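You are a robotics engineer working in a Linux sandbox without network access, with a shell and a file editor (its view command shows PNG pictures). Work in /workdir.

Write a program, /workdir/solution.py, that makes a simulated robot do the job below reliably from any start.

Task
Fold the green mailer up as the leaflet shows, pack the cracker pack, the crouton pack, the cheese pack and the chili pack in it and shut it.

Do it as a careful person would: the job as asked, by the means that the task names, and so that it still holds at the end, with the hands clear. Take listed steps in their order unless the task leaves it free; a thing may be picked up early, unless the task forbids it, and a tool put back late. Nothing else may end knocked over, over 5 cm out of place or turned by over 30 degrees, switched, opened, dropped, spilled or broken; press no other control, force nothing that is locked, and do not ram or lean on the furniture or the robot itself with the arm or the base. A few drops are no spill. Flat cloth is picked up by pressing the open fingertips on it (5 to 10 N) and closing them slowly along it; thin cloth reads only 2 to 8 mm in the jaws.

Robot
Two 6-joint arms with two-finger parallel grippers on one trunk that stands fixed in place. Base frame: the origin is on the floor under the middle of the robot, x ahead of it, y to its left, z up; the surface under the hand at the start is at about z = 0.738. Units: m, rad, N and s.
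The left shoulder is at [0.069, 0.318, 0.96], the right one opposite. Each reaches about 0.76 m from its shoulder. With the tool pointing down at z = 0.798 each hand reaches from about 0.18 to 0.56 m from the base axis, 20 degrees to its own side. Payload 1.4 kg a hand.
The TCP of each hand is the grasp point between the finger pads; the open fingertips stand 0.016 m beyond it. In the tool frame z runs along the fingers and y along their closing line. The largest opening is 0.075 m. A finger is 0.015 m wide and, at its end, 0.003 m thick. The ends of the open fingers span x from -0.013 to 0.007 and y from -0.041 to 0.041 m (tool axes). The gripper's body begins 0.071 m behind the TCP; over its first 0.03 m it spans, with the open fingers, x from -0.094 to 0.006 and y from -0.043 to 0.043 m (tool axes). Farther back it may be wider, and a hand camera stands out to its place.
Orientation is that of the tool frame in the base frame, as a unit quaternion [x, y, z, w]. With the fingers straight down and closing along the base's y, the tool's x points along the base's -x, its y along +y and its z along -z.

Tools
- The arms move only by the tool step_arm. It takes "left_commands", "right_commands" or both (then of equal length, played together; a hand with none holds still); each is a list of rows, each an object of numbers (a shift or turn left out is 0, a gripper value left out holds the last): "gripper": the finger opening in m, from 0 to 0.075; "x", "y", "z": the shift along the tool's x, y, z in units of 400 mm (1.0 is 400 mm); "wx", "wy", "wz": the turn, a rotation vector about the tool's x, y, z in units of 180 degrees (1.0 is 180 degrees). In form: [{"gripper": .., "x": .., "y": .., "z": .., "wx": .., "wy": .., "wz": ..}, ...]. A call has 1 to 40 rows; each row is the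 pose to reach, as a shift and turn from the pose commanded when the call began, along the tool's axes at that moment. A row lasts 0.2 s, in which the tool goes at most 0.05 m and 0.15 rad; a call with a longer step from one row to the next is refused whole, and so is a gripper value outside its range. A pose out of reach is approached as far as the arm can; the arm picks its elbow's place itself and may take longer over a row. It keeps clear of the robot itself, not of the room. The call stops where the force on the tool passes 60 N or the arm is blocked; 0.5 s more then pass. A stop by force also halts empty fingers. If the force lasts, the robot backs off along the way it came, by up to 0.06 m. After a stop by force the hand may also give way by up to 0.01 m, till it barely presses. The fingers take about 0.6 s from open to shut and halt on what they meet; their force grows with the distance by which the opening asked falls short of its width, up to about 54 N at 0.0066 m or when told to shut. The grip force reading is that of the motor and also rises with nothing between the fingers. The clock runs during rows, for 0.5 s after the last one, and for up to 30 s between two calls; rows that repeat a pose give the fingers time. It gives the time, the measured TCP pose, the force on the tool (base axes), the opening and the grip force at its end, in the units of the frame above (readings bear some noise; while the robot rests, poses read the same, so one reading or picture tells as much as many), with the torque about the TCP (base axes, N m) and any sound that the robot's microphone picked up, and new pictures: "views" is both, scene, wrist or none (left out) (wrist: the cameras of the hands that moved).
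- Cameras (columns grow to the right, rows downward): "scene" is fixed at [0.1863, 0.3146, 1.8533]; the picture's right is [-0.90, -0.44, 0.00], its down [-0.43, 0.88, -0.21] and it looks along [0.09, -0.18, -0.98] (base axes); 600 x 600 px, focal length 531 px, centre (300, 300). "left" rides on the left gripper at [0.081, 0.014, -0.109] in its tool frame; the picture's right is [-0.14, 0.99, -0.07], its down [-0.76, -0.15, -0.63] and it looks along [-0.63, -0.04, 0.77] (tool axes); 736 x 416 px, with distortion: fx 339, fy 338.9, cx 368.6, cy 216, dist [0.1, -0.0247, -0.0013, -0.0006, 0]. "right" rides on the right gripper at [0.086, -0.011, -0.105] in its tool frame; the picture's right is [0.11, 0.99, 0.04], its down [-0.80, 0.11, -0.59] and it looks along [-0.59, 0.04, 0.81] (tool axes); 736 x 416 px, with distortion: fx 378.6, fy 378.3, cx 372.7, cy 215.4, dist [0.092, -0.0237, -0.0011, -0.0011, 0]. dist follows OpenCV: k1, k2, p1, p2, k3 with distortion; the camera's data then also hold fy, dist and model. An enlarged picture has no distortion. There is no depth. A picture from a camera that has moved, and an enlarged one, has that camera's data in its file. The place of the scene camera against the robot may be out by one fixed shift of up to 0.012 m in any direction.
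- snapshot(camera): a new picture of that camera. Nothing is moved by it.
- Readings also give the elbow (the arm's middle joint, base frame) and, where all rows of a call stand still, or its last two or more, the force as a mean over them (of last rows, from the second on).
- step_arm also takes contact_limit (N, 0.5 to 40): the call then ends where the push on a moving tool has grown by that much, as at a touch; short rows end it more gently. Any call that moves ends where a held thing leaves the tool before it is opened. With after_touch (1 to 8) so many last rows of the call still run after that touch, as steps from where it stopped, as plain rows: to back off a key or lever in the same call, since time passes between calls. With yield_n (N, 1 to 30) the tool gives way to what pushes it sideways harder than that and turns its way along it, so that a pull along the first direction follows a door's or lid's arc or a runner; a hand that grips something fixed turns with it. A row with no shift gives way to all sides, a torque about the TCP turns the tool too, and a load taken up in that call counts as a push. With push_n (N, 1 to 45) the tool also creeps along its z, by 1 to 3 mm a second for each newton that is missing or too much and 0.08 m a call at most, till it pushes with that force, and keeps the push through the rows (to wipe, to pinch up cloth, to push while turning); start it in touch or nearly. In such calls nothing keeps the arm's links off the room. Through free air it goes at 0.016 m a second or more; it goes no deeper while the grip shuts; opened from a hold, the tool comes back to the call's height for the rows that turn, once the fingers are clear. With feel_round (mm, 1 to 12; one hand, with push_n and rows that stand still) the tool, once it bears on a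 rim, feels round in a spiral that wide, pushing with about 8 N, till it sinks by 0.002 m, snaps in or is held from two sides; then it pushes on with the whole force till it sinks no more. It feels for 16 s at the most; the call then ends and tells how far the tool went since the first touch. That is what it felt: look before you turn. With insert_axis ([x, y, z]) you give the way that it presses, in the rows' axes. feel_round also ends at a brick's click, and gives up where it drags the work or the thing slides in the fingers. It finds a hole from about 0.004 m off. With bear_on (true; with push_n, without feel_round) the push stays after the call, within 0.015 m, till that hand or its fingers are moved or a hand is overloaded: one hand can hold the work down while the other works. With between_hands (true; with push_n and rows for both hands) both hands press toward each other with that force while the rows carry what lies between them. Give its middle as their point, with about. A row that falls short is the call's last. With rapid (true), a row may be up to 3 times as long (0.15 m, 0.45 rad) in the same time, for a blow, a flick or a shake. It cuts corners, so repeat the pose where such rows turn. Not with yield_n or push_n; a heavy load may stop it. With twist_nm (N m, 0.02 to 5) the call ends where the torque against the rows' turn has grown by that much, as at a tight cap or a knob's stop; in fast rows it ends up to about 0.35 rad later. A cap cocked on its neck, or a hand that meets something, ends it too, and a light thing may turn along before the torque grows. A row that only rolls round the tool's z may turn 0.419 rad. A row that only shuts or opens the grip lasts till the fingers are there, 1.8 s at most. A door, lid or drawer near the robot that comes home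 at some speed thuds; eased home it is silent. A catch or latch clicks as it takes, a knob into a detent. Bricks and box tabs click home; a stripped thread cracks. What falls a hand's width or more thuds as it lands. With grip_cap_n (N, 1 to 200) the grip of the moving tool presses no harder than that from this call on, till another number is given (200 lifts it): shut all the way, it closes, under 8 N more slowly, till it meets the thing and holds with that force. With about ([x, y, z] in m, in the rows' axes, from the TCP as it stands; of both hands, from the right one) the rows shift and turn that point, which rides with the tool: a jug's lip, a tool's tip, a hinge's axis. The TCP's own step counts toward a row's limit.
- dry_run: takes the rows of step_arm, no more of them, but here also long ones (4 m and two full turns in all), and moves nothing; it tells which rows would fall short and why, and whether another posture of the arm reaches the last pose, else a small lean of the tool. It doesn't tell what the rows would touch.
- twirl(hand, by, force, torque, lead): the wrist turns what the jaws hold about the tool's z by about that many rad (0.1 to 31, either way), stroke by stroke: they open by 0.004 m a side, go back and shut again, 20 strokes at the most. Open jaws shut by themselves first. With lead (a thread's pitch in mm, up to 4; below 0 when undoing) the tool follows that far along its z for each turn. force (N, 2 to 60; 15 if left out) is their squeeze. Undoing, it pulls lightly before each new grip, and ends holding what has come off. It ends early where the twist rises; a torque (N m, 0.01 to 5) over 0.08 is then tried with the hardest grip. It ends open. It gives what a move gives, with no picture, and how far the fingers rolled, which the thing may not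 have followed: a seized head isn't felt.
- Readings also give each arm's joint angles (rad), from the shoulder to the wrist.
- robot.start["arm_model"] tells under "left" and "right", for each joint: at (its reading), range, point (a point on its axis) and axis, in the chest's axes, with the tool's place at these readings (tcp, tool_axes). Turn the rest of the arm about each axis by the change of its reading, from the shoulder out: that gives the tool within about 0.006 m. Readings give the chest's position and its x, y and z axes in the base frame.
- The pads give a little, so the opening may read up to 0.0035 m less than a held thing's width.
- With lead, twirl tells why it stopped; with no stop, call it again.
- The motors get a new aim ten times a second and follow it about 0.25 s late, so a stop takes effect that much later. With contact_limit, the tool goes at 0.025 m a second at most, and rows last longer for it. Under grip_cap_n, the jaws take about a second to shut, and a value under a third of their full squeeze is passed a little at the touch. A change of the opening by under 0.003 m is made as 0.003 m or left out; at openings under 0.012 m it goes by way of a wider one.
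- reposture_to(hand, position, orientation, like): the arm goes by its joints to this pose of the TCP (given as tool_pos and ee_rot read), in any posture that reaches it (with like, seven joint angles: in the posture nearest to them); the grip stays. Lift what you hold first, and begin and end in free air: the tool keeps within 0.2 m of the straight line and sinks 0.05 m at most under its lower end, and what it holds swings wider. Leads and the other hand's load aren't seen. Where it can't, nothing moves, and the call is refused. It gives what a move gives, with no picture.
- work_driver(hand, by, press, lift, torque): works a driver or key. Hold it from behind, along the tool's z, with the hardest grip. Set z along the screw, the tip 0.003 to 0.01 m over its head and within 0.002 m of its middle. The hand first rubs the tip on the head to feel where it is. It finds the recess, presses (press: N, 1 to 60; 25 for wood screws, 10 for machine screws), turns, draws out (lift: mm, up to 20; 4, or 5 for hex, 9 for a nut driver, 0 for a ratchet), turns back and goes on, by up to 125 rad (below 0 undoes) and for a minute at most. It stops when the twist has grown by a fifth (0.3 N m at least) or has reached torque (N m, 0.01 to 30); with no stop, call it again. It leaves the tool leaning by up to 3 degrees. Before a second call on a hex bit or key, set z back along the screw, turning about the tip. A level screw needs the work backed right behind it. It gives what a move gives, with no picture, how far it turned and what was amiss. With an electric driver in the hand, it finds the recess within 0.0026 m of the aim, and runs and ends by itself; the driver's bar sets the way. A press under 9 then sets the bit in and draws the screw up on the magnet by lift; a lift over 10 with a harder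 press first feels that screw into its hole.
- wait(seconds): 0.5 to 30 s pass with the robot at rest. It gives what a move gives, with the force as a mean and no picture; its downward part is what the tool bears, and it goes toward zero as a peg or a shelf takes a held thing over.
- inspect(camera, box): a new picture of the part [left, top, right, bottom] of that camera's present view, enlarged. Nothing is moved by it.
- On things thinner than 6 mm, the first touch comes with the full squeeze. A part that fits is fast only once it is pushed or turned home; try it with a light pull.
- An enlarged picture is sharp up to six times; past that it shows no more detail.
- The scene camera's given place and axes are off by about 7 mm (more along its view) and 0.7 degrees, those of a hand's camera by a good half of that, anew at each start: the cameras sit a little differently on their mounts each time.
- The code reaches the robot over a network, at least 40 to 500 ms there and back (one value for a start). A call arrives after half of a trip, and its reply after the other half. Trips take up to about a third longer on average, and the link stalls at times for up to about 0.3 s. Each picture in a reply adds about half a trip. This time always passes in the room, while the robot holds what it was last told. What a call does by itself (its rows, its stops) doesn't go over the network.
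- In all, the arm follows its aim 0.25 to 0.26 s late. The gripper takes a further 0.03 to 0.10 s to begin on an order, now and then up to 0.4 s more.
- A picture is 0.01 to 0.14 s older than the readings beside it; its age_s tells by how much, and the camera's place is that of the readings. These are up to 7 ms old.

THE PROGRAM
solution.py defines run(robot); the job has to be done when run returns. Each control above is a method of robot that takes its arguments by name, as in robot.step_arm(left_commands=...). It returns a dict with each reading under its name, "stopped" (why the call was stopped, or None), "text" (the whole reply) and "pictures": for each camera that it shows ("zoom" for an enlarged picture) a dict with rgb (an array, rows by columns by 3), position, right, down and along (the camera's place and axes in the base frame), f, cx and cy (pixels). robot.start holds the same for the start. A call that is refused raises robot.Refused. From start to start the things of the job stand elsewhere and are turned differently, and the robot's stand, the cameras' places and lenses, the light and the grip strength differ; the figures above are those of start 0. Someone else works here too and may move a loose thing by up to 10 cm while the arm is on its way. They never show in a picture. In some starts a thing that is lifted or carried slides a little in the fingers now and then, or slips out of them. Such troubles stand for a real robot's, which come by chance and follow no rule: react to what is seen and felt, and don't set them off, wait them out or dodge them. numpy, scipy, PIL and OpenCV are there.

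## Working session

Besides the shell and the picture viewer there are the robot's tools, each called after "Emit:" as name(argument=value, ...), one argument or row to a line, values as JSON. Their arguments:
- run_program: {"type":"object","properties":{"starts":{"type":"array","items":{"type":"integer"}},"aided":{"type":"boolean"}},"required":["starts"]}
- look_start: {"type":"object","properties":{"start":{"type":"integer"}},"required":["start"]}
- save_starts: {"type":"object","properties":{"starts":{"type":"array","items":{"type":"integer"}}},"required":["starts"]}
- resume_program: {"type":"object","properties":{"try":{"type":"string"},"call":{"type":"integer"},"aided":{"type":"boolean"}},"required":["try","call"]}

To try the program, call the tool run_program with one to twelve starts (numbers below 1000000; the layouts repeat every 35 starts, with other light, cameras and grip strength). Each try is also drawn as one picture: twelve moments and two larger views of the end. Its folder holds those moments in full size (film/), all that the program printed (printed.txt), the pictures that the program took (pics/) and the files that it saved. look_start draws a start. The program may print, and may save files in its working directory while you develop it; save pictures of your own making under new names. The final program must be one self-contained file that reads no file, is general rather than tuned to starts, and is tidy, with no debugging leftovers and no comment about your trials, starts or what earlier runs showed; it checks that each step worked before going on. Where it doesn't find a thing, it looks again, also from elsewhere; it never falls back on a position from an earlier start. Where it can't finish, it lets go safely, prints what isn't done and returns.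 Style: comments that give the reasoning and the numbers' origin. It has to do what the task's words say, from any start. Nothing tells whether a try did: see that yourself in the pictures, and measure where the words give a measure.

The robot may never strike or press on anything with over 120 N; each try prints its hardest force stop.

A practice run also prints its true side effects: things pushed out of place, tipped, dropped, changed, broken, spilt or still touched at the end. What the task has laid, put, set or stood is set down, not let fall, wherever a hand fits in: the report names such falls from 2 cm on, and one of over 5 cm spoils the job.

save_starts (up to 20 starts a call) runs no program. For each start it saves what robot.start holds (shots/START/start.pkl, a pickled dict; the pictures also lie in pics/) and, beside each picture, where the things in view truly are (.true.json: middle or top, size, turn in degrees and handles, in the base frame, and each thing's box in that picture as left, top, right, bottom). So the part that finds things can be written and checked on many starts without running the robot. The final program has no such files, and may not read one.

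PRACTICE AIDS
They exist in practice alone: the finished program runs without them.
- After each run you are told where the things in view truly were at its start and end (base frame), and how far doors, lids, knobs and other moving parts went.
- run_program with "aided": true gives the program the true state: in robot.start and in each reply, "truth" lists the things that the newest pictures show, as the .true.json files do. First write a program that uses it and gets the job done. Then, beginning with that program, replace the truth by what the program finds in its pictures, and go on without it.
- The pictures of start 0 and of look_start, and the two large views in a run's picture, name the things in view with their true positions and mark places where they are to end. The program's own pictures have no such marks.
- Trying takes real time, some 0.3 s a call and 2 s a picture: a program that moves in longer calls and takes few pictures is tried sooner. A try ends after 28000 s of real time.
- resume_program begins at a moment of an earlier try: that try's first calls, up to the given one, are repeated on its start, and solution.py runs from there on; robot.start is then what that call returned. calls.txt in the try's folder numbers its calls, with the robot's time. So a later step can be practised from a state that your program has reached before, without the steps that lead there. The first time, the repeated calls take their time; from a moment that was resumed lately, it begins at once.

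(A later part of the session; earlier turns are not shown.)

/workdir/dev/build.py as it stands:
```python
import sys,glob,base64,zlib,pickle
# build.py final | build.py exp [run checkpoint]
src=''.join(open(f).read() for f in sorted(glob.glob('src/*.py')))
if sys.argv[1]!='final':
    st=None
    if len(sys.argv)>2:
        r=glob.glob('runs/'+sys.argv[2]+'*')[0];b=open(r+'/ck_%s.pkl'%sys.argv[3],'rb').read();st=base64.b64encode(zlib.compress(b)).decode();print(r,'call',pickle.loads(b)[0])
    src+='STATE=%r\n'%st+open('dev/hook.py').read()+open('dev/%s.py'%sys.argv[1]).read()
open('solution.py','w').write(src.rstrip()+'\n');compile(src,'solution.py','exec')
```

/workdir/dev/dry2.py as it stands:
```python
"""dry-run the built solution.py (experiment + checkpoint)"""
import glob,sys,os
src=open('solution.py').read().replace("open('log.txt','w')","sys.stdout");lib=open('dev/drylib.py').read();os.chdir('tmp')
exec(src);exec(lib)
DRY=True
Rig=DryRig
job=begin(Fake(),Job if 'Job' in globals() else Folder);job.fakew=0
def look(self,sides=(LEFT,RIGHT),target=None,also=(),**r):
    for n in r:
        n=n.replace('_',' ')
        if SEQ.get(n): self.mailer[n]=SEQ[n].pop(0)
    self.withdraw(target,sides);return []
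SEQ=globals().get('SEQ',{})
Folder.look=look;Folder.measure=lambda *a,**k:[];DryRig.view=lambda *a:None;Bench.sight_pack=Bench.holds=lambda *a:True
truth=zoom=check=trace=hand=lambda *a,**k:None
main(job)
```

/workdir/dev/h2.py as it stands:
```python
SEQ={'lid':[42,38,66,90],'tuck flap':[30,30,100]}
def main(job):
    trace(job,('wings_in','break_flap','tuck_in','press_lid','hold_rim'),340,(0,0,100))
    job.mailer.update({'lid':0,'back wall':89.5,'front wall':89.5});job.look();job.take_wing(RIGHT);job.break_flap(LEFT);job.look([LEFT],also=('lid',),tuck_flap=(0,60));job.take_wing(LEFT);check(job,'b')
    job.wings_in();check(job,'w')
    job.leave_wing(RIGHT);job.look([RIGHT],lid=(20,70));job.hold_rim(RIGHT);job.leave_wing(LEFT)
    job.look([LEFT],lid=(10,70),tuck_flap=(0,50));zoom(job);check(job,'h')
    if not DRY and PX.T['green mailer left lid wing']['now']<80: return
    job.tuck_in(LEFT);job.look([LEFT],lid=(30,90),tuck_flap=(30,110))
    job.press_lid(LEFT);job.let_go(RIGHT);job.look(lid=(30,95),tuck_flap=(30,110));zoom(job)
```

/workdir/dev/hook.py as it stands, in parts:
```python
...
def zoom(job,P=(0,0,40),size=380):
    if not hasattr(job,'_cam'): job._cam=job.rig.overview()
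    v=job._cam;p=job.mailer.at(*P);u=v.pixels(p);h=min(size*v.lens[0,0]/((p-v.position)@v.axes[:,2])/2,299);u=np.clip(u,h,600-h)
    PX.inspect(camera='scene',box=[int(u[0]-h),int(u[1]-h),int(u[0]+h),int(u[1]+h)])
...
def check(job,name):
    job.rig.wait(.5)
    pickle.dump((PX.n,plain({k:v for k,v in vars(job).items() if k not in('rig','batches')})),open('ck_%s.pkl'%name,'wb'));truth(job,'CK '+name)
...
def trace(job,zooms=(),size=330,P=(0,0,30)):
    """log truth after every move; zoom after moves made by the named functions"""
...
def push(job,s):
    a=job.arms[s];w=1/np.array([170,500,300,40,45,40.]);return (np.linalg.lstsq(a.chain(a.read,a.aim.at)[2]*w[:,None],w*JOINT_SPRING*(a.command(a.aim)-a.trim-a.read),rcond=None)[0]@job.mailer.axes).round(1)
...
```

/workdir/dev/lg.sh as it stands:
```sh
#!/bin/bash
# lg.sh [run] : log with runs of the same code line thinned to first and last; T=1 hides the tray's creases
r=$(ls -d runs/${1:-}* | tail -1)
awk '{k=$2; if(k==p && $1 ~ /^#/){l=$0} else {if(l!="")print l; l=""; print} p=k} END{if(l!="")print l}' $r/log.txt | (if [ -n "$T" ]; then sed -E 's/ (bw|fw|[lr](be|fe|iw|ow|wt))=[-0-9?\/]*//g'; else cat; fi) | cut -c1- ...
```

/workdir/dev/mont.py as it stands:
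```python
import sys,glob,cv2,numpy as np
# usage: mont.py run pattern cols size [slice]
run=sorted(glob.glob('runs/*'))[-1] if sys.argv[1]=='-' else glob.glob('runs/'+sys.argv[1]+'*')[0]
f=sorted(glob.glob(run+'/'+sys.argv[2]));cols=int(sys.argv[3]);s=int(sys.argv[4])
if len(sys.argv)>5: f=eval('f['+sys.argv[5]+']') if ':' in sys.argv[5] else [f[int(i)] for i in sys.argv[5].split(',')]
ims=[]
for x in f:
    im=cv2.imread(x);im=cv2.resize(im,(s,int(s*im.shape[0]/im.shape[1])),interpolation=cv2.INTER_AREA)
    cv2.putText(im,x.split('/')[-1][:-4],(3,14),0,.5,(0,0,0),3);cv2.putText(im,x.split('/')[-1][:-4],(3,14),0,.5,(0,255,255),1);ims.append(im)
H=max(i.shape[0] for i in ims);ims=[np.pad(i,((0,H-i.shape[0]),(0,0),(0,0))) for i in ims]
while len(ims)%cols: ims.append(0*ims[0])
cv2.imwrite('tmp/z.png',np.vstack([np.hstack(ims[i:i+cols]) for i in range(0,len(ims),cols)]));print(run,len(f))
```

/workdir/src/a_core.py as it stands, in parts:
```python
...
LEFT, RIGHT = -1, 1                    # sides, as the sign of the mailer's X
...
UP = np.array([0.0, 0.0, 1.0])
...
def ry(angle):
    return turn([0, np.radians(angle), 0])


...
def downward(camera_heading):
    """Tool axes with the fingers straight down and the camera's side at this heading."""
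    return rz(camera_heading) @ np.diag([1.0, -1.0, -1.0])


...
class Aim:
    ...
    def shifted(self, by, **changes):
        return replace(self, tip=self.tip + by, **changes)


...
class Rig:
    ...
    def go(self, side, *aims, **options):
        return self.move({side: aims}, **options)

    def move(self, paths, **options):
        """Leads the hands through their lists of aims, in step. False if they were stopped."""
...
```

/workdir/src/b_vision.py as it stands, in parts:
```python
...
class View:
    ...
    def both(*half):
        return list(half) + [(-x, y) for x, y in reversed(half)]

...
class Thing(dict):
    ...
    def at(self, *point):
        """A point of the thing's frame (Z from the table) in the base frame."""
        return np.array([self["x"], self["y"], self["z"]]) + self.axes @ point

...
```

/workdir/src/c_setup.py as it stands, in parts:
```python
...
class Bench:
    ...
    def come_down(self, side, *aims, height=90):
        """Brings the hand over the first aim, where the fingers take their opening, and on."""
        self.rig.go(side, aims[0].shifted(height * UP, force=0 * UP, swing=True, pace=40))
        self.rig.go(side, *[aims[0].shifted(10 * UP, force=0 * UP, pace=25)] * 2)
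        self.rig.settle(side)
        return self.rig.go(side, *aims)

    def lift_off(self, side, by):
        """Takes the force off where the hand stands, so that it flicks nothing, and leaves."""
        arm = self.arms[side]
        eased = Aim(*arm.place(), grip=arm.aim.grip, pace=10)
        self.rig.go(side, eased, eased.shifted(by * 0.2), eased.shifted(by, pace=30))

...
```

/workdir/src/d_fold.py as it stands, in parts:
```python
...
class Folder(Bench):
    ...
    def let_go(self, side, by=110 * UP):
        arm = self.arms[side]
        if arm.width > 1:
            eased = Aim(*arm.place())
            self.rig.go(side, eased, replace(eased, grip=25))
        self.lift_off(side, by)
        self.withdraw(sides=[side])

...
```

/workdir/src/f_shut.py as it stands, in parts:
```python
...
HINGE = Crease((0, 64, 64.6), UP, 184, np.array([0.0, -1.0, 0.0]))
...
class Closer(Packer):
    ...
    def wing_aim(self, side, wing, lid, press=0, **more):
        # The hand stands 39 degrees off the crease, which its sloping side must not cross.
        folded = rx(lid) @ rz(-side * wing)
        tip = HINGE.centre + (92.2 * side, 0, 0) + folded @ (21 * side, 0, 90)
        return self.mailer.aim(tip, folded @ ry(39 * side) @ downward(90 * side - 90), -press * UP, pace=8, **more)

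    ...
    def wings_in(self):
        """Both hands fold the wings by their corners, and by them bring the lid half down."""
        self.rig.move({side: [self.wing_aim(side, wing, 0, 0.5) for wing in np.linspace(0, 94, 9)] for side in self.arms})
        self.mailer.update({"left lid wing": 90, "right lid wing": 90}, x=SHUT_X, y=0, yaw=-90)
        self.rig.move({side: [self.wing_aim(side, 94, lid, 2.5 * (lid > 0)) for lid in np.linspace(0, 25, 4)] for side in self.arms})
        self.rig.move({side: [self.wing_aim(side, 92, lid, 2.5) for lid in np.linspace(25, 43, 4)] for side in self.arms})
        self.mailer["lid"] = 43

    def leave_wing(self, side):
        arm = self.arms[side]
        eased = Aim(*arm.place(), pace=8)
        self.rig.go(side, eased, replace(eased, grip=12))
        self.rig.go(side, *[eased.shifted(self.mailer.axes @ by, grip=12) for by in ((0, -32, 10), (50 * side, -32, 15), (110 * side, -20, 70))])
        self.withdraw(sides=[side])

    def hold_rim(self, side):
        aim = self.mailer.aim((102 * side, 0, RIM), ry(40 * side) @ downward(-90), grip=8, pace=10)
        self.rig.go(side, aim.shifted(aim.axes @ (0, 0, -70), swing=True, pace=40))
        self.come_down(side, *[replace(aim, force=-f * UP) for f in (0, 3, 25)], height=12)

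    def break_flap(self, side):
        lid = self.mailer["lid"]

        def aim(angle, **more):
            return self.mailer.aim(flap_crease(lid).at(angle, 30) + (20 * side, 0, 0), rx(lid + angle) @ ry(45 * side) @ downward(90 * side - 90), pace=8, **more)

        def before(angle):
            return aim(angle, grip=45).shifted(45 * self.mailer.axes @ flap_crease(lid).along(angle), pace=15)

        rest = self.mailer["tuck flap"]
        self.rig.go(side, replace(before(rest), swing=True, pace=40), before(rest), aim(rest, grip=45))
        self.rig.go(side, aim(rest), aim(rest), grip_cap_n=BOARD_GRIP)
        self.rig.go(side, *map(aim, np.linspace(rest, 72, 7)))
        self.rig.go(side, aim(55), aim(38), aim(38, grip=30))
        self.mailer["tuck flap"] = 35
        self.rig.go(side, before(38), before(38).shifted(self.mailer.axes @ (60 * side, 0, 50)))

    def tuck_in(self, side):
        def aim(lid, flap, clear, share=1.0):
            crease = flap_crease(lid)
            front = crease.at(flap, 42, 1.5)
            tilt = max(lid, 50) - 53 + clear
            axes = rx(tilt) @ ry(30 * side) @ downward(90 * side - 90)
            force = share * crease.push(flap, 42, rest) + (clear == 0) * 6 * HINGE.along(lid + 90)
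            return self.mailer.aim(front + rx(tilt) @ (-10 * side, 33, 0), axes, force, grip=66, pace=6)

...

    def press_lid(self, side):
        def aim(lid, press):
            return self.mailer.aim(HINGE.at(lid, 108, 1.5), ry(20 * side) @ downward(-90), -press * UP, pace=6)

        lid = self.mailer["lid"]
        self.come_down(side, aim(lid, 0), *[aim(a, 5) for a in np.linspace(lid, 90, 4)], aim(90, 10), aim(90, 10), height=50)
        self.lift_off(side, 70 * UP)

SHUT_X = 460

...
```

View /workdir/tmp/z.png

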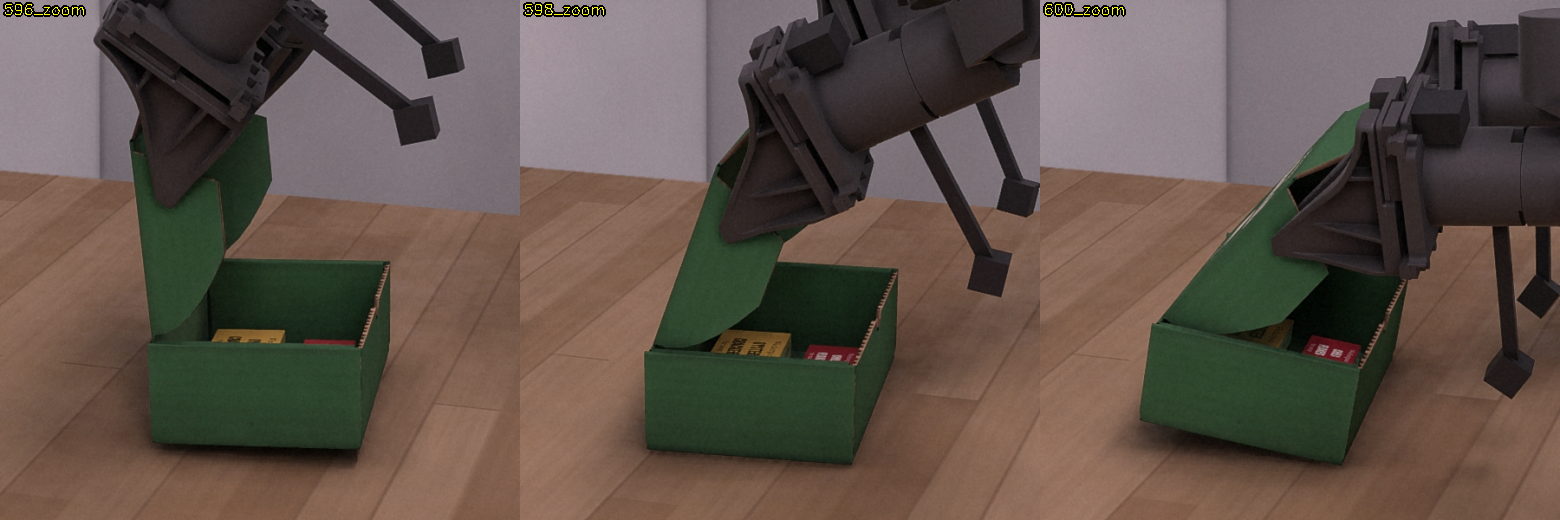

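```bash
cd /workdir && python3 - <<'E'
s=open('src/f_shut.py').read()
s=s.replace('''        tip = HINGE.centre + (92.2 * side, 0, 0) + folded @ (21 * side, 0, 90)
        return self.mailer.aim(tip, folded @ ry(39 * side) @ downward(90 * side - 90), -press * UP, pace=8, **more)''','''        axes = folded @ ry(min(60, 80 - lid) * side) @ downward(90 * side - 90)
        tip = HINGE.centre + (92.2 * side, 0, 0) + folded @ (40 * side, 0, 90) + axes @ (3, 0, 10)
        return self.mailer.aim(tip, axes, -press * UP, pace=6, **more)''')
a=s.index('        self.rig.move({side: [self.wing_aim(side, wing, 0, 0.5)');b=s.index('    def leave_wing')
s=s[:a]+'''        def both(*rows, **options):
            self.rig.move({side: [self.wing_aim(side, *row) for row in rows] for side in self.arms}, **options)

        both(*[(wing, 0, 0.5) for wing in np.linspace(0, 96, 9)])
        self.mailer.update({"left lid wing": 90, "right lid wing": 90}, x=SHUT_X, y=0, yaw=-90)
        both((96, 0), (96, 0, 1), (96, 10, 2), (96, 20, 2))
        both((96, 20, 2), (96, 30, 3), (94, 38, 4), grip_cap_n=14)
        both((92, 45, 4), (92, 51, 4), (92, 51, 4))
        self.mailer.update({"lid": 50, "tuck flap": 0})

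'''+s[b:]
s=s.replace('np.linspace(rest, 72, 7)','np.linspace(rest, 80, 7)').replace('aim(55), aim(38), aim(38, grip=30)','aim(55), aim(25), aim(25, grip=30)').replace('before(38)','before(30)')
open('src/f_shut.py','w').write(s)
s=open('dev/h2.py').read()
s=s.replace("job.look([LEFT],also=('lid',),tuck_flap=(0,60));","").replace("'wings_in','break_flap',","'both','leave_wing',").replace("    job.leave_wing(RIGHT)","    if not DRY and PX.T['green mailer lid']['now']<38: return\n    job.leave_wing(RIGHT)")
open('dev/h2.py','w').write(s)
E
sed -i 's/if(k==p && $1 ~ \/^#\/)/if(k==p \&\& !ENVIRON["A"] \&\& $1 ~ \/^#\/)/' dev/lg.sh
python3 dev/build.py h2 054 packed; python3 dev/dry2.py | cut -c1-200 | head -16
```

```text
runs/054_start8 call 507
   take_wing   r finger~right lid wing 2@0
   break_flap   l finger~tuck flap 2@0
   break_flap   l finger~tuck flap 1@1
   break_flap   l finger~tuck flap 1@2
   take_wing   l finger~left lid wing 6@0
   both  ARMS 7@8 qc l finger~left lid wing 5@1; r finger~right lid wing 0@1; l finger~tuck flap 12@8
   both  ARMS 10@0 qc l finger~left lid wing 1@2; r finger~right lid wing 7@0
   both   l cam~table 2@1; r cam~table 10@1
   leave_wing   r finger~tuck flap 2@0; r cam~table 10@0
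   leave_wing MARGIN 0.06 ('r', 1, 3)  r finger~tuck flap 7@0; r cam~table 12@0
   come_down   r tip~right lid wing 1@0
   leave_wing   l finger~left lid wing 1@0; l cam~table 2@0
   leave_wing   l finger~left lid wing 9@0; l cam~table 4@0
   tuck_in   l finger~tuck flap 0@2; l rail~tuck flap 1@6; l finger~lid 0@6; l cam~tuck flap 12@7
   tuck_in   l finger~tuck flap 0@0; l rail~tuck flap 0@0; l finger~lid 0@0; l cam~tuck flap 1@1; l wrist~tuck flap 11@1
   tuck_in   l finger~lid 0@0; l rail~tuck flap 1@0; l cam~tuck flap 1@0; l wrist~tuck flap 1@0
```

```bash
cd /workdir && sed -i 's/min(60, 80 - lid)/min(58, 77 - lid)/; s/(96, /(95, /g; s/linspace(0, 96, 9)/linspace(0, 95, 9)/' src/f_shut.py && python3 dev/build.py h2 054 packed
```

```text
runs/054_start8 call 507
```

Emit:
resume_program(
  try="054_start8",
  call=507,
  aided=true,
)

```text
start 8: the program ran to its end; ended at 1009 s after 32 calls; force stops 0; side effects: tb box right dust is still touched; tb box left dust is still touched; tb box flap is still touched; picture: runs/056_start8/film.png
truly, at the start (base frame, m): green mailer middle [0.374, 0.178, 0.75], turned -50.0 degrees; cracker pack middle [0.361, -0.101, 0.757], turned 89.0 degrees; green mailer inside top [0.377, 0.18, 0.751], turned -50.0 degrees; crouton pack middle [0.461, 0.555, 0.757], turned -126.0 degrees; cheese pack middle [0.566, 0.522, 0.757], turned -176.0 degrees; chili pack middle [0.421, -0.282, 0.757], turned 89.0 degrees; green mailer left outer wall middle [0.287, 0.281, 0.75], turned to 0.0 degrees (shut 90.0, open 0.0); green mailer left wall top middle [0.265, 0.308, 0.75], turned to 0.0 degrees (shut 90.0, open 0.0); green mailer left front ear middle [0.219, 0.216, 0.75], turned to -0.0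 degrees (shut 90.0, open 0.0); green mailer left inner wall middle [0.243, 0.334, 0.75], turned to 0.0 degrees (shut 90.0, open 0.0); green mailer left back ear middle [0.363, 0.337, 0.75], turned to 0.0 degrees (shut 90.0, open 0.0); green mailer front wall middle [0.301, 0.116, 0.75], turned to 0.0 degrees (shut 90.0, open 0.0); green mailer right front ear middle [0.384, 0.019, 0.75], turned to -0.0 degrees (shut 90.0, open 0.0); green mailer back wall middle [0.447, 0.239, 0.75], turned to -0.0 degrees (shut 90.0, open 0.0); green mailer left lid wing middle [0.446, 0.389, 0.75], turned to 0.0 degrees (shut 90.0, open 0.0); green mailer right outer wall middle [0.461, 0.074, 0.75], turned to 0.0 degrees (shut 90.0, open 0.0)
truly, at the end (base frame, m): green mailer middle [0.463, 0.001, 0.75], turned -90.0 degrees; cracker pack middle [0.492, -0.046, 0.76], turned 91.0 degrees; green mailer inside top [0.467, 0.001, 0.751], turned -90.0 degrees; crouton pack middle [0.491, 0.051, 0.76], turned 90.0 degrees; cheese pack middle [0.428, 0.04, 0.76], turned 90.0 degrees; chili pack middle [0.433, -0.037, 0.76], turned 91.0 degrees; green mailer right lid wing middle [0.469, -0.089, 0.849], turned to 94.2 degrees (shut 90.0, open 0.0); green mailer left lid wing middle [0.468, 0.091, 0.849], turned to 94.4 degrees (shut 90.0, open 0.0); green mailer right wall top middle [0.463, -0.099, 0.813], turned to 90.3 degrees (shut 90.0, open 0.0); green mailer left wall top middle [0.462, 0.101, 0.813], turned to 91.4 degrees (shut 90.0, open 0.0); green mailer right inner wall middle [0.463, -0.095, 0.782], turned to 89.0 degrees (shut 90.0, open 0.0); green mailer right outer wall middle [0.463, -0.103, 0.782], turned to 89.6 degrees (shut 90.0, open 0.0); green mailer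 left outer wall middle [0.462, 0.104, 0.782], turned to 89.6 degrees (shut 90.0, open 0.0); green mailer lid middle [0.488, 0.001, 0.862], turned to 36.1 degrees (shut 90.0, open 0.0); green mailer tuck flap middle [0.425, 0.001, 0.924], turned to 26.1 degrees (shut 90.0, open 0.0); green mailer front wall middle [0.399, 0.001, 0.781], turned to 89.4 degrees (shut 90.0, open 0.0)
truly, parts that move: green mailer left outer wall turns from 90 (shut) to 0 (open) degrees: 0 at the start, 0 to 89.6 on the way, 89.6 at the end; green mailer left wall top turns from 90 (shut) to 0 (open) degrees: 0 at the start, 0 to 91.4 on the way, 91.4 at the end; green mailer left front ear turns from 90 (shut) to 0 (open) degrees: -0 at the start, -0 to -0 on the way, -0 at the end; green mailer left inner wall turns from 90 (shut) to 0 (open) degrees: 0 at the start, 0 to 87.9 on the way, 87.9 at the end; green mailer left back ear turns from 90 (shut) to 0 (open) degrees: 0 at the start, 0 to 0 on the way, 0 at the end; green mailer front wall turns from 90 (shut) to 0 (open) degrees: 0 at the start, 0 to 89.4 on the way, 89.4 at the end; green mailer right front ear turns from 90 (shut) to 0 (open) degrees: -0 at the start, -0 to -0 on the way, -0 at the end; green mailer back wall turns from 90 (shut) to 0 (open) degrees: -0 at the start, -0 to 89.8 on the way, 89.8 at the end
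```

```bash
cd /workdir && A=1 T=1 W=135 dev/lg.sh | tail -n +6; python3 dev/mont.py - 'pics/*zoom.png' 6 260
```

```text
 #520 break_flap:12 l tip[-21 35 194] off[-1 0 -1] w2 F[-0.9 -1.5 1.4] d(-3 1 1) tf=78
 #521 break_flap:13 l tip[-20 51 217] off[0 0 0] w30 F[-0.5 -0.6 0.5] d(-3 -1 1) tf=29
 #522 break_flap:15 l tip[-80 27 301] off[0 1 -3] w45 F[-0.2 -0.2 0.4] d(-3 -1 1) tf=29
 #528 take_wing:2 l tip[-125 66 151] off[0 1 5] w36 F[0.5 0.3 -0.8] d(-3 -1 1)
 #529 take_wing:3 l tip[-125 65 150] off[0 0 3] w2 F[0.6 0.6 -0.9] d(-3 -1 1)
CK b #530 t=993 est(401.7 -3.6 -89.9) d(-0.7 2.6 -3.1 0.9) tilt0 tf=?/35 
 #531 both:1 l tip[-89 32 150] off[1 1 3] w2 F[-0.2 -0.8 -0.3] d(-2 -1 1) llw=94 rlw=94 tf=29
 #533 both:1 l tip[-88 8 135] off[1 3 5] w2 F[0.2 -1.1 -1. ] d(-3 2 0) llw=96 l=18 rlw=94 tf=29
 #535 both:1 l tip[-87 -6 123] off[2 8 17] w3 F[0.6 -0.7 -6.1] d(-2 -1 0) llw=96 l=26 rlw=94 tf=29
 #537 both:1 l tip[-87 -13 108] off[4 9 23] w3 F[0.9 0.7 -7.8] d(-1 3 0) llw=94 l=36 rlw=94
CK w #539 t=1009 est(460.0 0.0 -90.0) d(3.0 1.0 -3.1 0.0) tilt0 l=36/50 llw=94/90 rlw=94/90 
real 113 cpu 1
runs/056_start8 4
```

View /workdir/tmp/z.png

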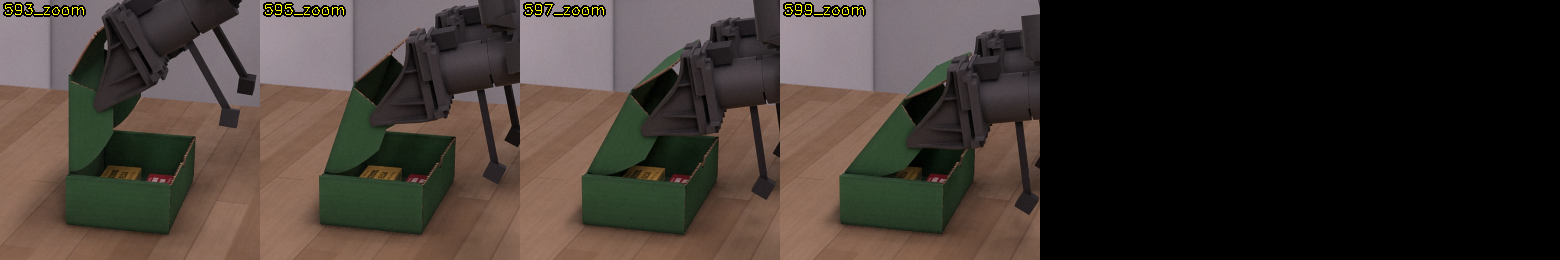

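```bash
cd /workdir && cat > dev/h3.py <<'E'
def main(job):
    trace(job,('main','tuck_in','press_lid'),340,(0,0,100))
    job.rig.move({side:[job.wing_aim(side,92,51,4)]*6 for side in job.arms},grip_cap_n=5)
    job.rig.move({side:[job.wing_aim(side,92,52,5)]*6 for side in job.arms})
    job.leave_wing(RIGHT);job.look([RIGHT],lid=(20,70),tuck_flap=(-10,40));job.hold_rim(RIGHT);job.leave_wing(LEFT)
    job.look([LEFT],lid=(10,70),tuck_flap=(-10,50));zoom(job);check(job,'h')
    if not DRY and PX.T['green mailer left lid wing']['now']<80: return
    job.tuck_in(LEFT);job.look([LEFT],lid=(30,90),tuck_flap=(30,110))
    job.press_lid(LEFT);job.let_go(RIGHT);job.look(lid=(30,95),tuck_flap=(30,110));zoom(job)
E
python3 dev/build.py h3 056 w
```

```text
runs/056_start8 call 539
```

Emit:
resume_program(
  try="056_start8",
  call=539,
  aided=true,
)

```text
start 8: the program ran to its end; ended at 1049 s after 21 calls; force stops 0; side effects: tb box right side is still touched; tb box right dust is still touched; picture: runs/057_start8/film.png
truly, at the start (base frame, m): green mailer middle [0.374, 0.178, 0.75], turned -50.0 degrees; cracker pack middle [0.361, -0.101, 0.757], turned 89.0 degrees; green mailer inside top [0.377, 0.18, 0.751], turned -50.0 degrees; crouton pack middle [0.461, 0.555, 0.757], turned -126.0 degrees; cheese pack middle [0.566, 0.522, 0.757], turned -176.0 degrees; chili pack middle [0.421, -0.282, 0.757], turned 89.0 degrees; green mailer left outer wall middle [0.287, 0.281, 0.75], turned to 0.0 degrees (shut 90.0, open 0.0); green mailer left wall top middle [0.265, 0.308, 0.75], turned to 0.0 degrees (shut 90.0, open 0.0); green mailer left front ear middle [0.219, 0.216, 0.75], turned to -0.0 degrees (shut 90.0, open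 0.0); green mailer left inner wall middle [0.243, 0.334, 0.75], turned to 0.0 degrees (shut 90.0, open 0.0); green mailer left back ear middle [0.363, 0.337, 0.75], turned to 0.0 degrees (shut 90.0, open 0.0); green mailer front wall middle [0.301, 0.116, 0.75], turned to 0.0 degrees (shut 90.0, open 0.0); green mailer right front ear middle [0.384, 0.019, 0.75], turned to -0.0 degrees (shut 90.0, open 0.0); green mailer back wall middle [0.447, 0.239, 0.75], turned to -0.0 degrees (shut 90.0, open 0.0); green mailer left lid wing middle [0.446, 0.389, 0.75], turned to 0.0 degrees (shut 90.0, open 0.0); green mailer right outer wall middle [0.461, 0.074, 0.75], turned to 0.0 degrees (shut 90.0, open 0.0)
truly, at the end (base frame, m): green mailer middle [0.466, 0.001, 0.75], turned -89.0 degrees; cracker pack middle [0.496, -0.045, 0.76], turned 92.0 degrees; green mailer inside top [0.47, 0.001, 0.751], turned -89.0 degrees; crouton pack middle [0.493, 0.051, 0.76], turned 91.0 degrees; cheese pack middle [0.431, 0.039, 0.76], turned 91.0 degrees; chili pack middle [0.437, -0.038, 0.76], turned 92.0 degrees; green mailer right wall top middle [0.468, -0.099, 0.813], turned to 90.3 degrees (shut 90.0, open 0.0); green mailer right lid wing middle [0.483, -0.095, 0.861], turned to 79.3 degrees (shut 90.0, open 0.0); green mailer right outer wall middle [0.468, -0.103, 0.782], turned to 89.6 degrees (shut 90.0, open 0.0); green mailer right inner wall middle [0.468, -0.096, 0.782], turned to 89.0 degrees (shut 90.0, open 0.0); green mailer right front ear middle [0.433, -0.1, 0.78], turned to 89.6 degrees (shut 90.0, open 0.0); green mailer lid middle [0.503, 0.002, 0.869], turned to 24.2 degrees (shut 90.0, open 0.0); green mailer back wall middle [0.53, 0.002, 0.781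], turned to 91.0 degrees (shut 90.0, open 0.0); green mailer front wall middle [0.402, 0.0, 0.781], turned to 89.5 degrees (shut 90.0, open 0.0); green mailer tuck flap middle [0.457, 0.001, 0.946], turned to 18.3 degrees (shut 90.0, open 0.0); green mailer left lid wing middle [0.479, 0.097, 0.861], turned to 79.6 degrees (shut 90.0, open 0.0)
truly, parts that move: green mailer left outer wall turns from 90 (shut) to 0 (open) degrees: 0 at the start, 0 to 89.6 on the way, 89.6 at the end; green mailer left wall top turns from 90 (shut) to 0 (open) degrees: 0 at the start, 0 to 91.4 on the way, 91.4 at the end; green mailer left front ear turns from 90 (shut) to 0 (open) degrees: -0 at the start, -0 to -0 on the way, -0 at the end; green mailer left inner wall turns from 90 (shut) to 0 (open) degrees: 0 at the start, 0 to 87.9 on the way, 87.9 at the end; green mailer left back ear turns from 90 (shut) to 0 (open) degrees: 0 at the start, 0 to 0 on the way, 0 at the end; green mailer front wall turns from 90 (shut) to 0 (open) degrees: 0 at the start, 0 to 89.5 on the way, 89.5 at the end; green mailer right front ear turns from 90 (shut) to 0 (open) degrees: -0 at the start, -0 to 89.6 on the way, 89.6 at the end; green mailer back wall turns from 90 (shut) to 0 (open) degrees: -0 at the start, -0 to 91.2 on the way, 91 at the end
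```

```bash
cd /workdir && A=1 T=1 W=135 dev/lg.sh; python3 dev/mont.py - 'pics/*zoom.png' 5 300
```

```text
 #540 main:2 l tip[-87 -14 107] off[3 8 22] w3 F[0.9 0.9 -7.6] d(-1 3 0) llw=94 l=37 rlw=94
 #542 main:3 l tip[-88 -18 97] off[3 5 13] w3 F[0.3 0.2 -6.8] d(0 5 0) llw=93 l=43 rlw=93
 #544 leave_wing:3 r tip[92 -19 92] off[1 0 0] w12 F[-0.4 1.3 -1.2] d(0 5 0) llw=92 l=44 rlw=88
 #545 leave_wing:4 r tip[199 -38 163] off[-1 1 2] w12 F[0.2 -0.6 0.3] d(0 5 1) llw=93 l=44 rlw=88 tf=8
LOOK 0.4s #548 t=1024 est(471.0 1.6 -90.2) d(-6.0 -1.6 -3.1 1.2) tilt0 l=44/47 tf=8/9 llw=93/90 rlw=88/90 
 #549 hold_rim:2 r tip[148 0 121] off[1 0 2] w39 F[-0.7 0.2 -0.8] d(2 -5 1) llw=93 l=44 rlw=88 tf=7
 #553 hold_rim:3 r tip[105 -1 61] off[3 -1 -5] w6 F[-0.1 0.3 -24.8] d(1 -5 1) llw=93 l=44 rlw=88
 #554 leave_wing:3 l tip[-87 -29 94] off[0 0 0] w12 F[-0.1 -0.7 -0.1] d(1 -5 1) llw=80 rlw=80
 #555 leave_wing:4 l tip[-195 -49 164] off[1 0 0] w12 F[-0.3 -0.9 0.4] d(1 -5 1) llw=80 l=24 rlw=80
LOOK 0.5s #558 t=1047 est(471.0 -4.4 -90.4) d(-5.0 5.4 -3.1 1.4) tilt0 l=24/28 tf=18/16 llw=80/90 rlw=79/90 
CK h #560 t=1049 est(471.0 -4.4 -90.4) d(-5.0 5.4 -3.1 1.4) tilt0 l=24/28 tf=18/16 llw=80/90 rlw=79/90 
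real 88 cpu 2
runs/057_start8 3
```

View /workdir/tmp/z.png

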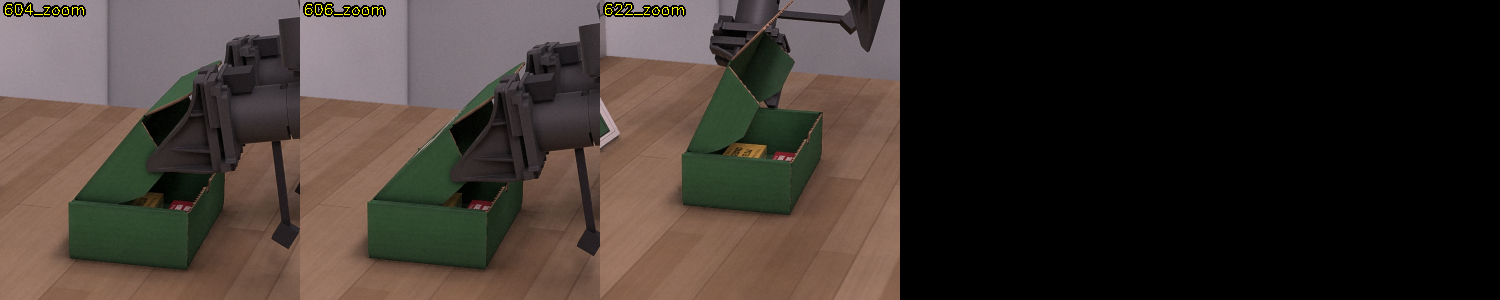

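```bash
cd /workdir && cat > dev/h4.py <<'E'
def main(job):
    trace(job,('main',),340,(0,0,100));side=LEFT
    job.mailer.update(x=469,y=0,lid=24)
    def aim(a,share=1): return job.mailer.aim(HINGE.at(a,105,1.5)+(-10,0,0),ry(30*side)@downward(90*side-90),share*1.3*HINGE.push(a,105,24),pace=6)
    job.come_down(side,aim(10),height=60)
    for a in (35,45,60): job.rig.go(side,aim(a-8),aim(a),aim(a))
    job.rig.go(side,aim(50,.5),aim(35,0),aim(20,0),aim(15,0).shifted(60*UP))
    job.look([LEFT],lid=(10,70),tuck_flap=(-10,50));check(job,'h')
E
python3 dev/build.py h4 057 h; python3 dev/dry2.py | cut -c1-200
```

```text
runs/057_start8 call 560
   come_down MARGIN -0.10 ('l', 0, 2)  l tip~tuck flap 10@0
   come_down MARGIN -0.10 ('l', 0, 2)  l finger~tuck flap 11@0; l finger~lid 0@0; l rail~tuck flap 11@0
   settle MARGIN -0.10 ('l', 0, 2)  l finger~lid 0@0; l rail~tuck flap 11@0
   come_down MARGIN -0.10 ('l', 0, 2)  l finger~lid 1@0; l rail~tuck flap 8@0
   main   l finger~tuck flap 0@1; l rail~tuck flap 2@1
   main   l finger~tuck flap 0@0; l rail~tuck flap 1@1
   main   l finger~tuck flap 0@0; l rail~tuck flap 0@0; l wrist~tuck flap 1@1; l cam~tuck flap 2@1
   main MARGIN -0.10 ('l', 3, 2)  l finger~tuck flap 0@0; l rail~tuck flap 1@0; l cam~tuck flap 3@0; l wrist~tuck flap 1@0
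```

```bash
cd /workdir && sed -i 's/(-10,0,0)/(-55,0,0)/; s/105/112/g; s/aim(10)/aim(16)/; s/ry(30/ry(35/' dev/h4.py && python3 dev/build.py h4 057 h; python3 dev/dry2.py | cut -c1-200 | head -4
```

```text
runs/057_start8 call 560
   come_down MARGIN -0.10 ('l', 0, 3)  
   main   l finger~tuck flap 0@1
   main   l finger~tuck flap 0@0
   main   l finger~tuck flap 0@0; l rail~tuck flap 1@1
```

Emit:
resume_program(
  try="057_start8",
  call=560,
  aided=true,
)

```text
start 8: the program ran to its end; ended at 1076 s after 18 calls; force stops 0; side effects: tb box right side is still touched; tb box right dust is still touched; picture: runs/058_start8/film.png
truly, at the start (base frame, m): green mailer middle [0.374, 0.178, 0.75], turned -50.0 degrees; cracker pack middle [0.361, -0.101, 0.757], turned 89.0 degrees; green mailer inside top [0.377, 0.18, 0.751], turned -50.0 degrees; crouton pack middle [0.461, 0.555, 0.757], turned -126.0 degrees; cheese pack middle [0.566, 0.522, 0.757], turned -176.0 degrees; chili pack middle [0.421, -0.282, 0.757], turned 89.0 degrees; green mailer left outer wall middle [0.287, 0.281, 0.75], turned to 0.0 degrees (shut 90.0, open 0.0); green mailer left wall top middle [0.265, 0.308, 0.75], turned to 0.0 degrees (shut 90.0, open 0.0); green mailer left front ear middle [0.219, 0.216, 0.75], turned to -0.0 degrees (shut 90.0, open 0.0); green mailer left inner wall middle [0.243, 0.334, 0.75], turned to 0.0 degrees (shut 90.0, open 0.0); green mailer left back ear middle [0.363, 0.337, 0.75], turned to 0.0 degrees (shut 90.0, open 0.0); green mailer front wall middle [0.301, 0.116, 0.75], turned to 0.0 degrees (shut 90.0, open 0.0); green mailer right front ear middle [0.384, 0.019, 0.75], turned to -0.0 degrees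 (shut 90.0, open 0.0); green mailer back wall middle [0.447, 0.239, 0.75], turned to -0.0 degrees (shut 90.0, open 0.0); green mailer left lid wing middle [0.446, 0.389, 0.75], turned to 0.0 degrees (shut 90.0, open 0.0); green mailer right outer wall middle [0.461, 0.074, 0.75], turned to 0.0 degrees (shut 90.0, open 0.0)
truly, at the end (base frame, m): green mailer middle [0.465, 0.001, 0.75], turned -88.0 degrees; cracker pack middle [0.495, -0.045, 0.76], turned 92.0 degrees; green mailer inside top [0.469, 0.001, 0.751], turned -88.0 degrees; crouton pack middle [0.492, 0.051, 0.76], turned 92.0 degrees; cheese pack middle [0.429, 0.039, 0.76], turned 91.0 degrees; chili pack middle [0.436, -0.038, 0.76], turned 92.0 degrees; green mailer right wall top middle [0.468, -0.099, 0.813], turned to 94.9 degrees (shut 90.0, open 0.0); green mailer right lid wing middle [0.484, -0.095, 0.861], turned to 78.7 degrees (shut 90.0, open 0.0); green mailer right outer wall middle [0.468, -0.102, 0.781], turned to 89.6 degrees (shut 90.0, open 0.0); green mailer right inner wall middle [0.468, -0.096, 0.781], turned to 85.5 degrees (shut 90.0, open 0.0); green mailer right front ear middle [0.433, -0.1, 0.78], turned to 89.6 degrees (shut 90.0, open 0.0); green mailer lid middle [0.502, 0.002, 0.87], turned to 23.7 degrees (shut 90.0, open 0.0); green mailer back wall middle [0.529, 0.003, 0.781], turned to 90.9 degrees (shut 90.0, open 0.0); green mailer front wall middle [0.401, -0.001, 0.781], turned to 89.5 degrees (shut 90.0, open 0.0); green mailer tuck flap middle [0.457, 0.001, 0.947], turned to 18.5 degrees (shut 90.0, open 0.0); green mailer left lid wing middle [0.478, 0.098, 0.861], turned to 79.2 degrees (shut 90.0, open 0.0)
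truly, parts that move: green mailer left outer wall turns from 90 (shut) to 0 (open) degrees: 0 at the start, 0 to 89.6 on the way, 89.6 at the end; green mailer left wall top turns from 90 (shut) to 0 (open) degrees: 0 at the start, 0 to 91.4 on the way, 91.4 at the end; green mailer left front ear turns from 90 (shut) to 0 (open) degrees: -0 at the start, -0 to -0 on the way, -0 at the end; green mailer left inner wall turns from 90 (shut) to 0 (open) degrees: 0 at the start, 0 to 0 on the way, 0 at the end; green mailer left back ear turns from 90 (shut) to 0 (open) degrees: 0 at the start, 0 to 0 on the way, 0 at the end; green mailer front wall turns from 90 (shut) to 0 (open) degrees: 0 at the start, 0 to 89.5 on the way, 89.5 at the end; green mailer right front ear turns from 90 (shut) to 0 (open) degrees: -0 at the start, -0 to 89.6 on the way, 89.6 at the end; green mailer back wall turns from 90 (shut) to 0 (open) degrees: -0 at the start, -0 to 91 on the way, 90.9 at the end
```

```bash
cd /workdir && A=1 T=1 W=135 dev/lg.sh; python3 dev/mont.py - 'pics/*zoom.png' 3 400
```

```text
   > LIMIT 561 left 0 [-20.4  57.8  16.   93.6  33.8  62.3] go
 #566 main:4 l tip[-55 36 176] off[0 1 3] w0 F[0.3 0. -0.9] d(-1 -3 1) llw=79 l=23 rlw=78 tf=18
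 #568 main:5 l tip[-56 14 164] off[-1 13 7] w0 F[0.7 -2.1 -1.8] d(-1 -3 1) llw=80 l=26 rlw=80 tf=18
 #570 main:5 l tip[-56 10 162] off[-1 24 17] w0 F[1.8 -3.1 -5.1] d(-1 -3 1) llw=82 l=27 rlw=81 tf=18
 #572 main:5 l tip[-54 8 154] off[1 40 32] w0 F[3. -3.7 -8.5] d(-1 -3 1) llw=83 l=29 rlw=82 tf=18
   > LIMIT 574 left 3 [-20.4  59.2  12.9  94.9  33.7  62.2] go
 #574 main:6 l tip[-49 51 214] off[6 15 -19] w0 F[-5.1 -5.1 9.5] d(-1 -4 2) llw=81 l=26 rlw=80 tf=18
LOOK 0.3s #577 t=1074 est(470.0 -4.9 -90.6) d(-5.0 5.9 -3.1 2.6) tilt0 l=24/28 tf=18/14 llw=79/90 rlw=79/90 
CK h #578 t=1076 est(470.0 -4.9 -90.6) d(-5.0 5.9 -3.1 2.6) tilt0 l=24/28 tf=18/14 llw=79/90 rlw=79/90 
real 56 cpu 1
runs/058_start8 5
```

```bash
cd /workdir && python3 - <<'E'
s=open('src/f_shut.py').read()
s=s.replace('''        both((95, 20, 2), (95, 30, 3), (94, 38, 4), grip_cap_n=14)
        both((92, 45, 4), (92, 51, 4), (92, 51, 4))
        self.mailer.update({"lid": 50, "tuck flap": 0})''','''        both((95, 20, 2), (95, 30, 3), (94, 40, 4), *[(92, 52, 5)] * 10, grip_cap_n=5)
        self.mailer.update({"lid": 44, "tuck flap": 8})''')
a=s.index('    def press_lid');b=s.index('SHUT_X =')
s=s[:a]+'''    def lid_aim(self, side, lid, press):
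        """The far finger's pad bears on the lid; the near one hangs before it."""
        tip = HINGE.at(lid, 105, 1.5) + (30 * side, -37, 0)
        return self.mailer.aim(tip, ry(30 * side) @ downward(90 * side - 90), -press * UP, grip=74, pace=5)

    def press_lid(self, side, goal, press):
        lid = self.mailer["lid"]
        self.rig.go(side, *[self.lid_aim(side, a, 3.5) for a in np.linspace(lid, goal, 4)], *[self.lid_aim(side, goal, press)] * 4)
        self.rig.go(side, *[self.lid_aim(side, a, f) for a, f in ((goal, 2), (goal - 15, 1), (goal - 30, 0))])
        self.lift_off(side, 70 * UP)

'''+s[b:]
open('src/f_shut.py','w').write(s)
E
cat > dev/h3.py <<'E'
SEQ={'lid':[44,46,66,90],'tuck flap':[8,18,100]}
def main(job):
    trace(job,('tuck_in','press_lid'),340,(0,0,100))
    job.wings_in()
    job.leave_wing(RIGHT);job.look([RIGHT],lid=(20,70),tuck_flap=(-10,40))
    job.come_down(RIGHT,*[job.lid_aim(RIGHT,job.mailer['lid'],f) for f in (0,3.5,3.5)],height=75)
    job.leave_wing(LEFT);job.press_lid(RIGHT,68,3.5)
    job.look(lid=(10,70),tuck_flap=(-10,50));job.hold_rim(RIGHT);check(job,'h')
    if not DRY and PX.T['green mailer left lid wing']['now']<84: return
    job.tuck_in(LEFT);job.look([LEFT],lid=(30,90),tuck_flap=(30,110))
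    job.come_down(LEFT,job.lid_aim(LEFT,job.mailer['lid'],0),height=60)
    job.press_lid(LEFT,90,10);job.let_go(RIGHT);job.look(lid=(30,95),tuck_flap=(30,110));zoom(job)
E
python3 dev/build.py h3 056 b; python3 dev/dry2.py | cut -c1-200
```

```text
runs/056_start8 call 530
   both  ARMS 12@8 qc l finger~left lid wing 6@0; r finger~right lid wing 1@0; l finger~tuck flap 10@8
   both  ARMS 15@0 qc l finger~left lid wing 0@2; r finger~right lid wing 8@0
   both   l cam~table 7@3; l finger~left wall top 12@3
   leave_wing   r finger~tuck flap 7@0
   leave_wing   l finger~left lid wing 1@0; l rail~tuck flap 10@0; l cam~table 7@0; l finger~tuck flap 1@1
   leave_wing   l finger~tuck flap 3@0; l cam~table 9@0
   press_lid   r finger~lid 1@2; r rail~tuck flap 1@3; r finger~tuck flap 0@2; r wrist~tuck flap 11@3
   press_lid   r finger~tuck flap 0@0; r rail~tuck flap 1@0; r wrist~tuck flap 11@0; r finger~lid 1@1
   lift_off   r finger~tuck flap 4@1
   come_down   r tip~right lid wing 1@0
   tuck_in   l finger~tuck flap 0@2; l rail~tuck flap 1@6
   tuck_in   l finger~tuck flap 0@0; l rail~tuck flap 1@0
   tuck_in   l finger~lid 0@0; l rail~tuck flap 0@0; l cam~tuck flap 1@2; l wrist~tuck flap 2@2
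   lift_off   l finger~lid 0@0; l rail~tuck flap 0@0; l cam~tuck flap 0@1; l wrist~tuck flap 1@1; l finger~tuck flap 1@1
   press_lid   l finger~lid 0@3
   press_lid   l finger~lid 0@0
   let_go   r finger~right lid wing 9@1
   lift_off   r finger~right lid wing 9@0
```

Emit:
resume_program(
  try="056_start8",
  call=530,
  aided=true,
)

```text
start 8: the program ran to its end; ended at 1112 s after 60 calls; force stops 0; side effects: none; picture: runs/059_start8/film.png
truly, at the start (base frame, m): green mailer middle [0.374, 0.178, 0.75], turned -50.0 degrees; cracker pack middle [0.361, -0.101, 0.757], turned 89.0 degrees; green mailer inside top [0.377, 0.18, 0.751], turned -50.0 degrees; crouton pack middle [0.461, 0.555, 0.757], turned -126.0 degrees; cheese pack middle [0.566, 0.522, 0.757], turned -176.0 degrees; chili pack middle [0.421, -0.282, 0.757], turned 89.0 degrees; green mailer left outer wall middle [0.287, 0.281, 0.75], turned to 0.0 degrees (shut 90.0, open 0.0); green mailer left wall top middle [0.265, 0.308, 0.75], turned to 0.0 degrees (shut 90.0, open 0.0); green mailer left front ear middle [0.219, 0.216, 0.75], turned to -0.0 degrees (shut 90.0, open 0.0); green mailer left inner wall middle [0.243, 0.334, 0.75], turned to 0.0 degrees (shut 90.0, open 0.0); green mailer left back ear middle [0.363, 0.337, 0.75], turned to 0.0 degrees (shut 90.0, open 0.0); green mailer front wall middle [0.301, 0.116, 0.75], turned to 0.0 degrees (shut 90.0, open 0.0); green mailer right front ear middle [0.384, 0.019, 0.75], turned to -0.0 degrees (shut 90.0, open 0.0); green mailer back wall middle [0.447, 0.239, 0.75], turned to -0.0 degrees (shut 90.0, open 0.0); green mailer left lid wing middle [0.446, 0.389, 0.75], turned to 0.0 degrees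 (shut 90.0, open 0.0); green mailer right outer wall middle [0.461, 0.074, 0.75], turned to 0.0 degrees (shut 90.0, open 0.0)
truly, at the end (base frame, m): green mailer middle [0.462, 0.001, 0.75], turned -92.0 degrees; cracker pack middle [0.49, -0.047, 0.76], turned 89.0 degrees; green mailer inside top [0.466, 0.001, 0.751], turned -92.0 degrees; crouton pack middle [0.493, 0.049, 0.76], turned 87.0 degrees; cheese pack middle [0.43, 0.041, 0.76], turned 87.0 degrees; chili pack middle [0.432, -0.036, 0.76], turned 89.0 degrees; green mailer tuck flap middle [0.381, 0.004, 0.863], turned to 11.8 degrees (shut 90.0, open 0.0); green mailer right lid wing middle [0.453, -0.092, 0.814], turned to 88.5 degrees (shut 90.0, open 0.0); green mailer right wall top middle [0.458, -0.099, 0.813], turned to 90.3 degrees (shut 90.0, open 0.0); green mailer left lid wing middle [0.46, 0.093, 0.814], turned to 88.5 degrees (shut 90.0, open 0.0); green mailer left wall top middle [0.466, 0.101, 0.813], turned to 91.4 degrees (shut 90.0, open 0.0); green mailer right outer wall middle [0.458, -0.103, 0.782], turned to 89.6 degrees (shut 90.0, open 0.0); green mailer right inner wall middle [0.458, -0.096, 0.782], turned to 89.0 degrees (shut 90.0, open 0.0); green mailer left outer wall middle [0.466, 0.104, 0.782], turned to 89.6 degrees (shut 90.0, open 0.0); green mailer front wall middle [0.398, 0.003, 0.781], turned to 89.6 degrees (shut 90.0, open 0.0); green mailer lid middle [0.466, 0.001, 0.836], turned to 67.4 degrees (shut 90.0, open 0.0)
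truly, parts that move: green mailer left outer wall turns from 90 (shut) to 0 (open) degrees: 0 at the start, 0 to 89.6 on the way, 89.6 at the end; green mailer left wall top turns from 90 (shut) to 0 (open) degrees: 0 at the start, 0 to 91.4 on the way, 91.4 at the end; green mailer left front ear turns from 90 (shut) to 0 (open) degrees: -0 at the start, -0 to -0 on the way, -0 at the end; green mailer left inner wall turns from 90 (shut) to 0 (open) degrees: 0 at the start, 0 to 88 on the way, 88 at the end; green mailer left back ear turns from 90 (shut) to 0 (open) degrees: 0 at the start, 0 to 0 on the way, 0 at the end; green mailer front wall turns from 90 (shut) to 0 (open) degrees: 0 at the start, 0 to 89.6 on the way, 89.6 at the end; green mailer right front ear turns from 90 (shut) to 0 (open) degrees: -0 at the start, -0 to -0 on the way, -0 at the end; green mailer back wall turns from 90 (shut) to 0 (open) degrees: -0 at the start, -0 to 91.2 on the way, 91.1 at the end
```

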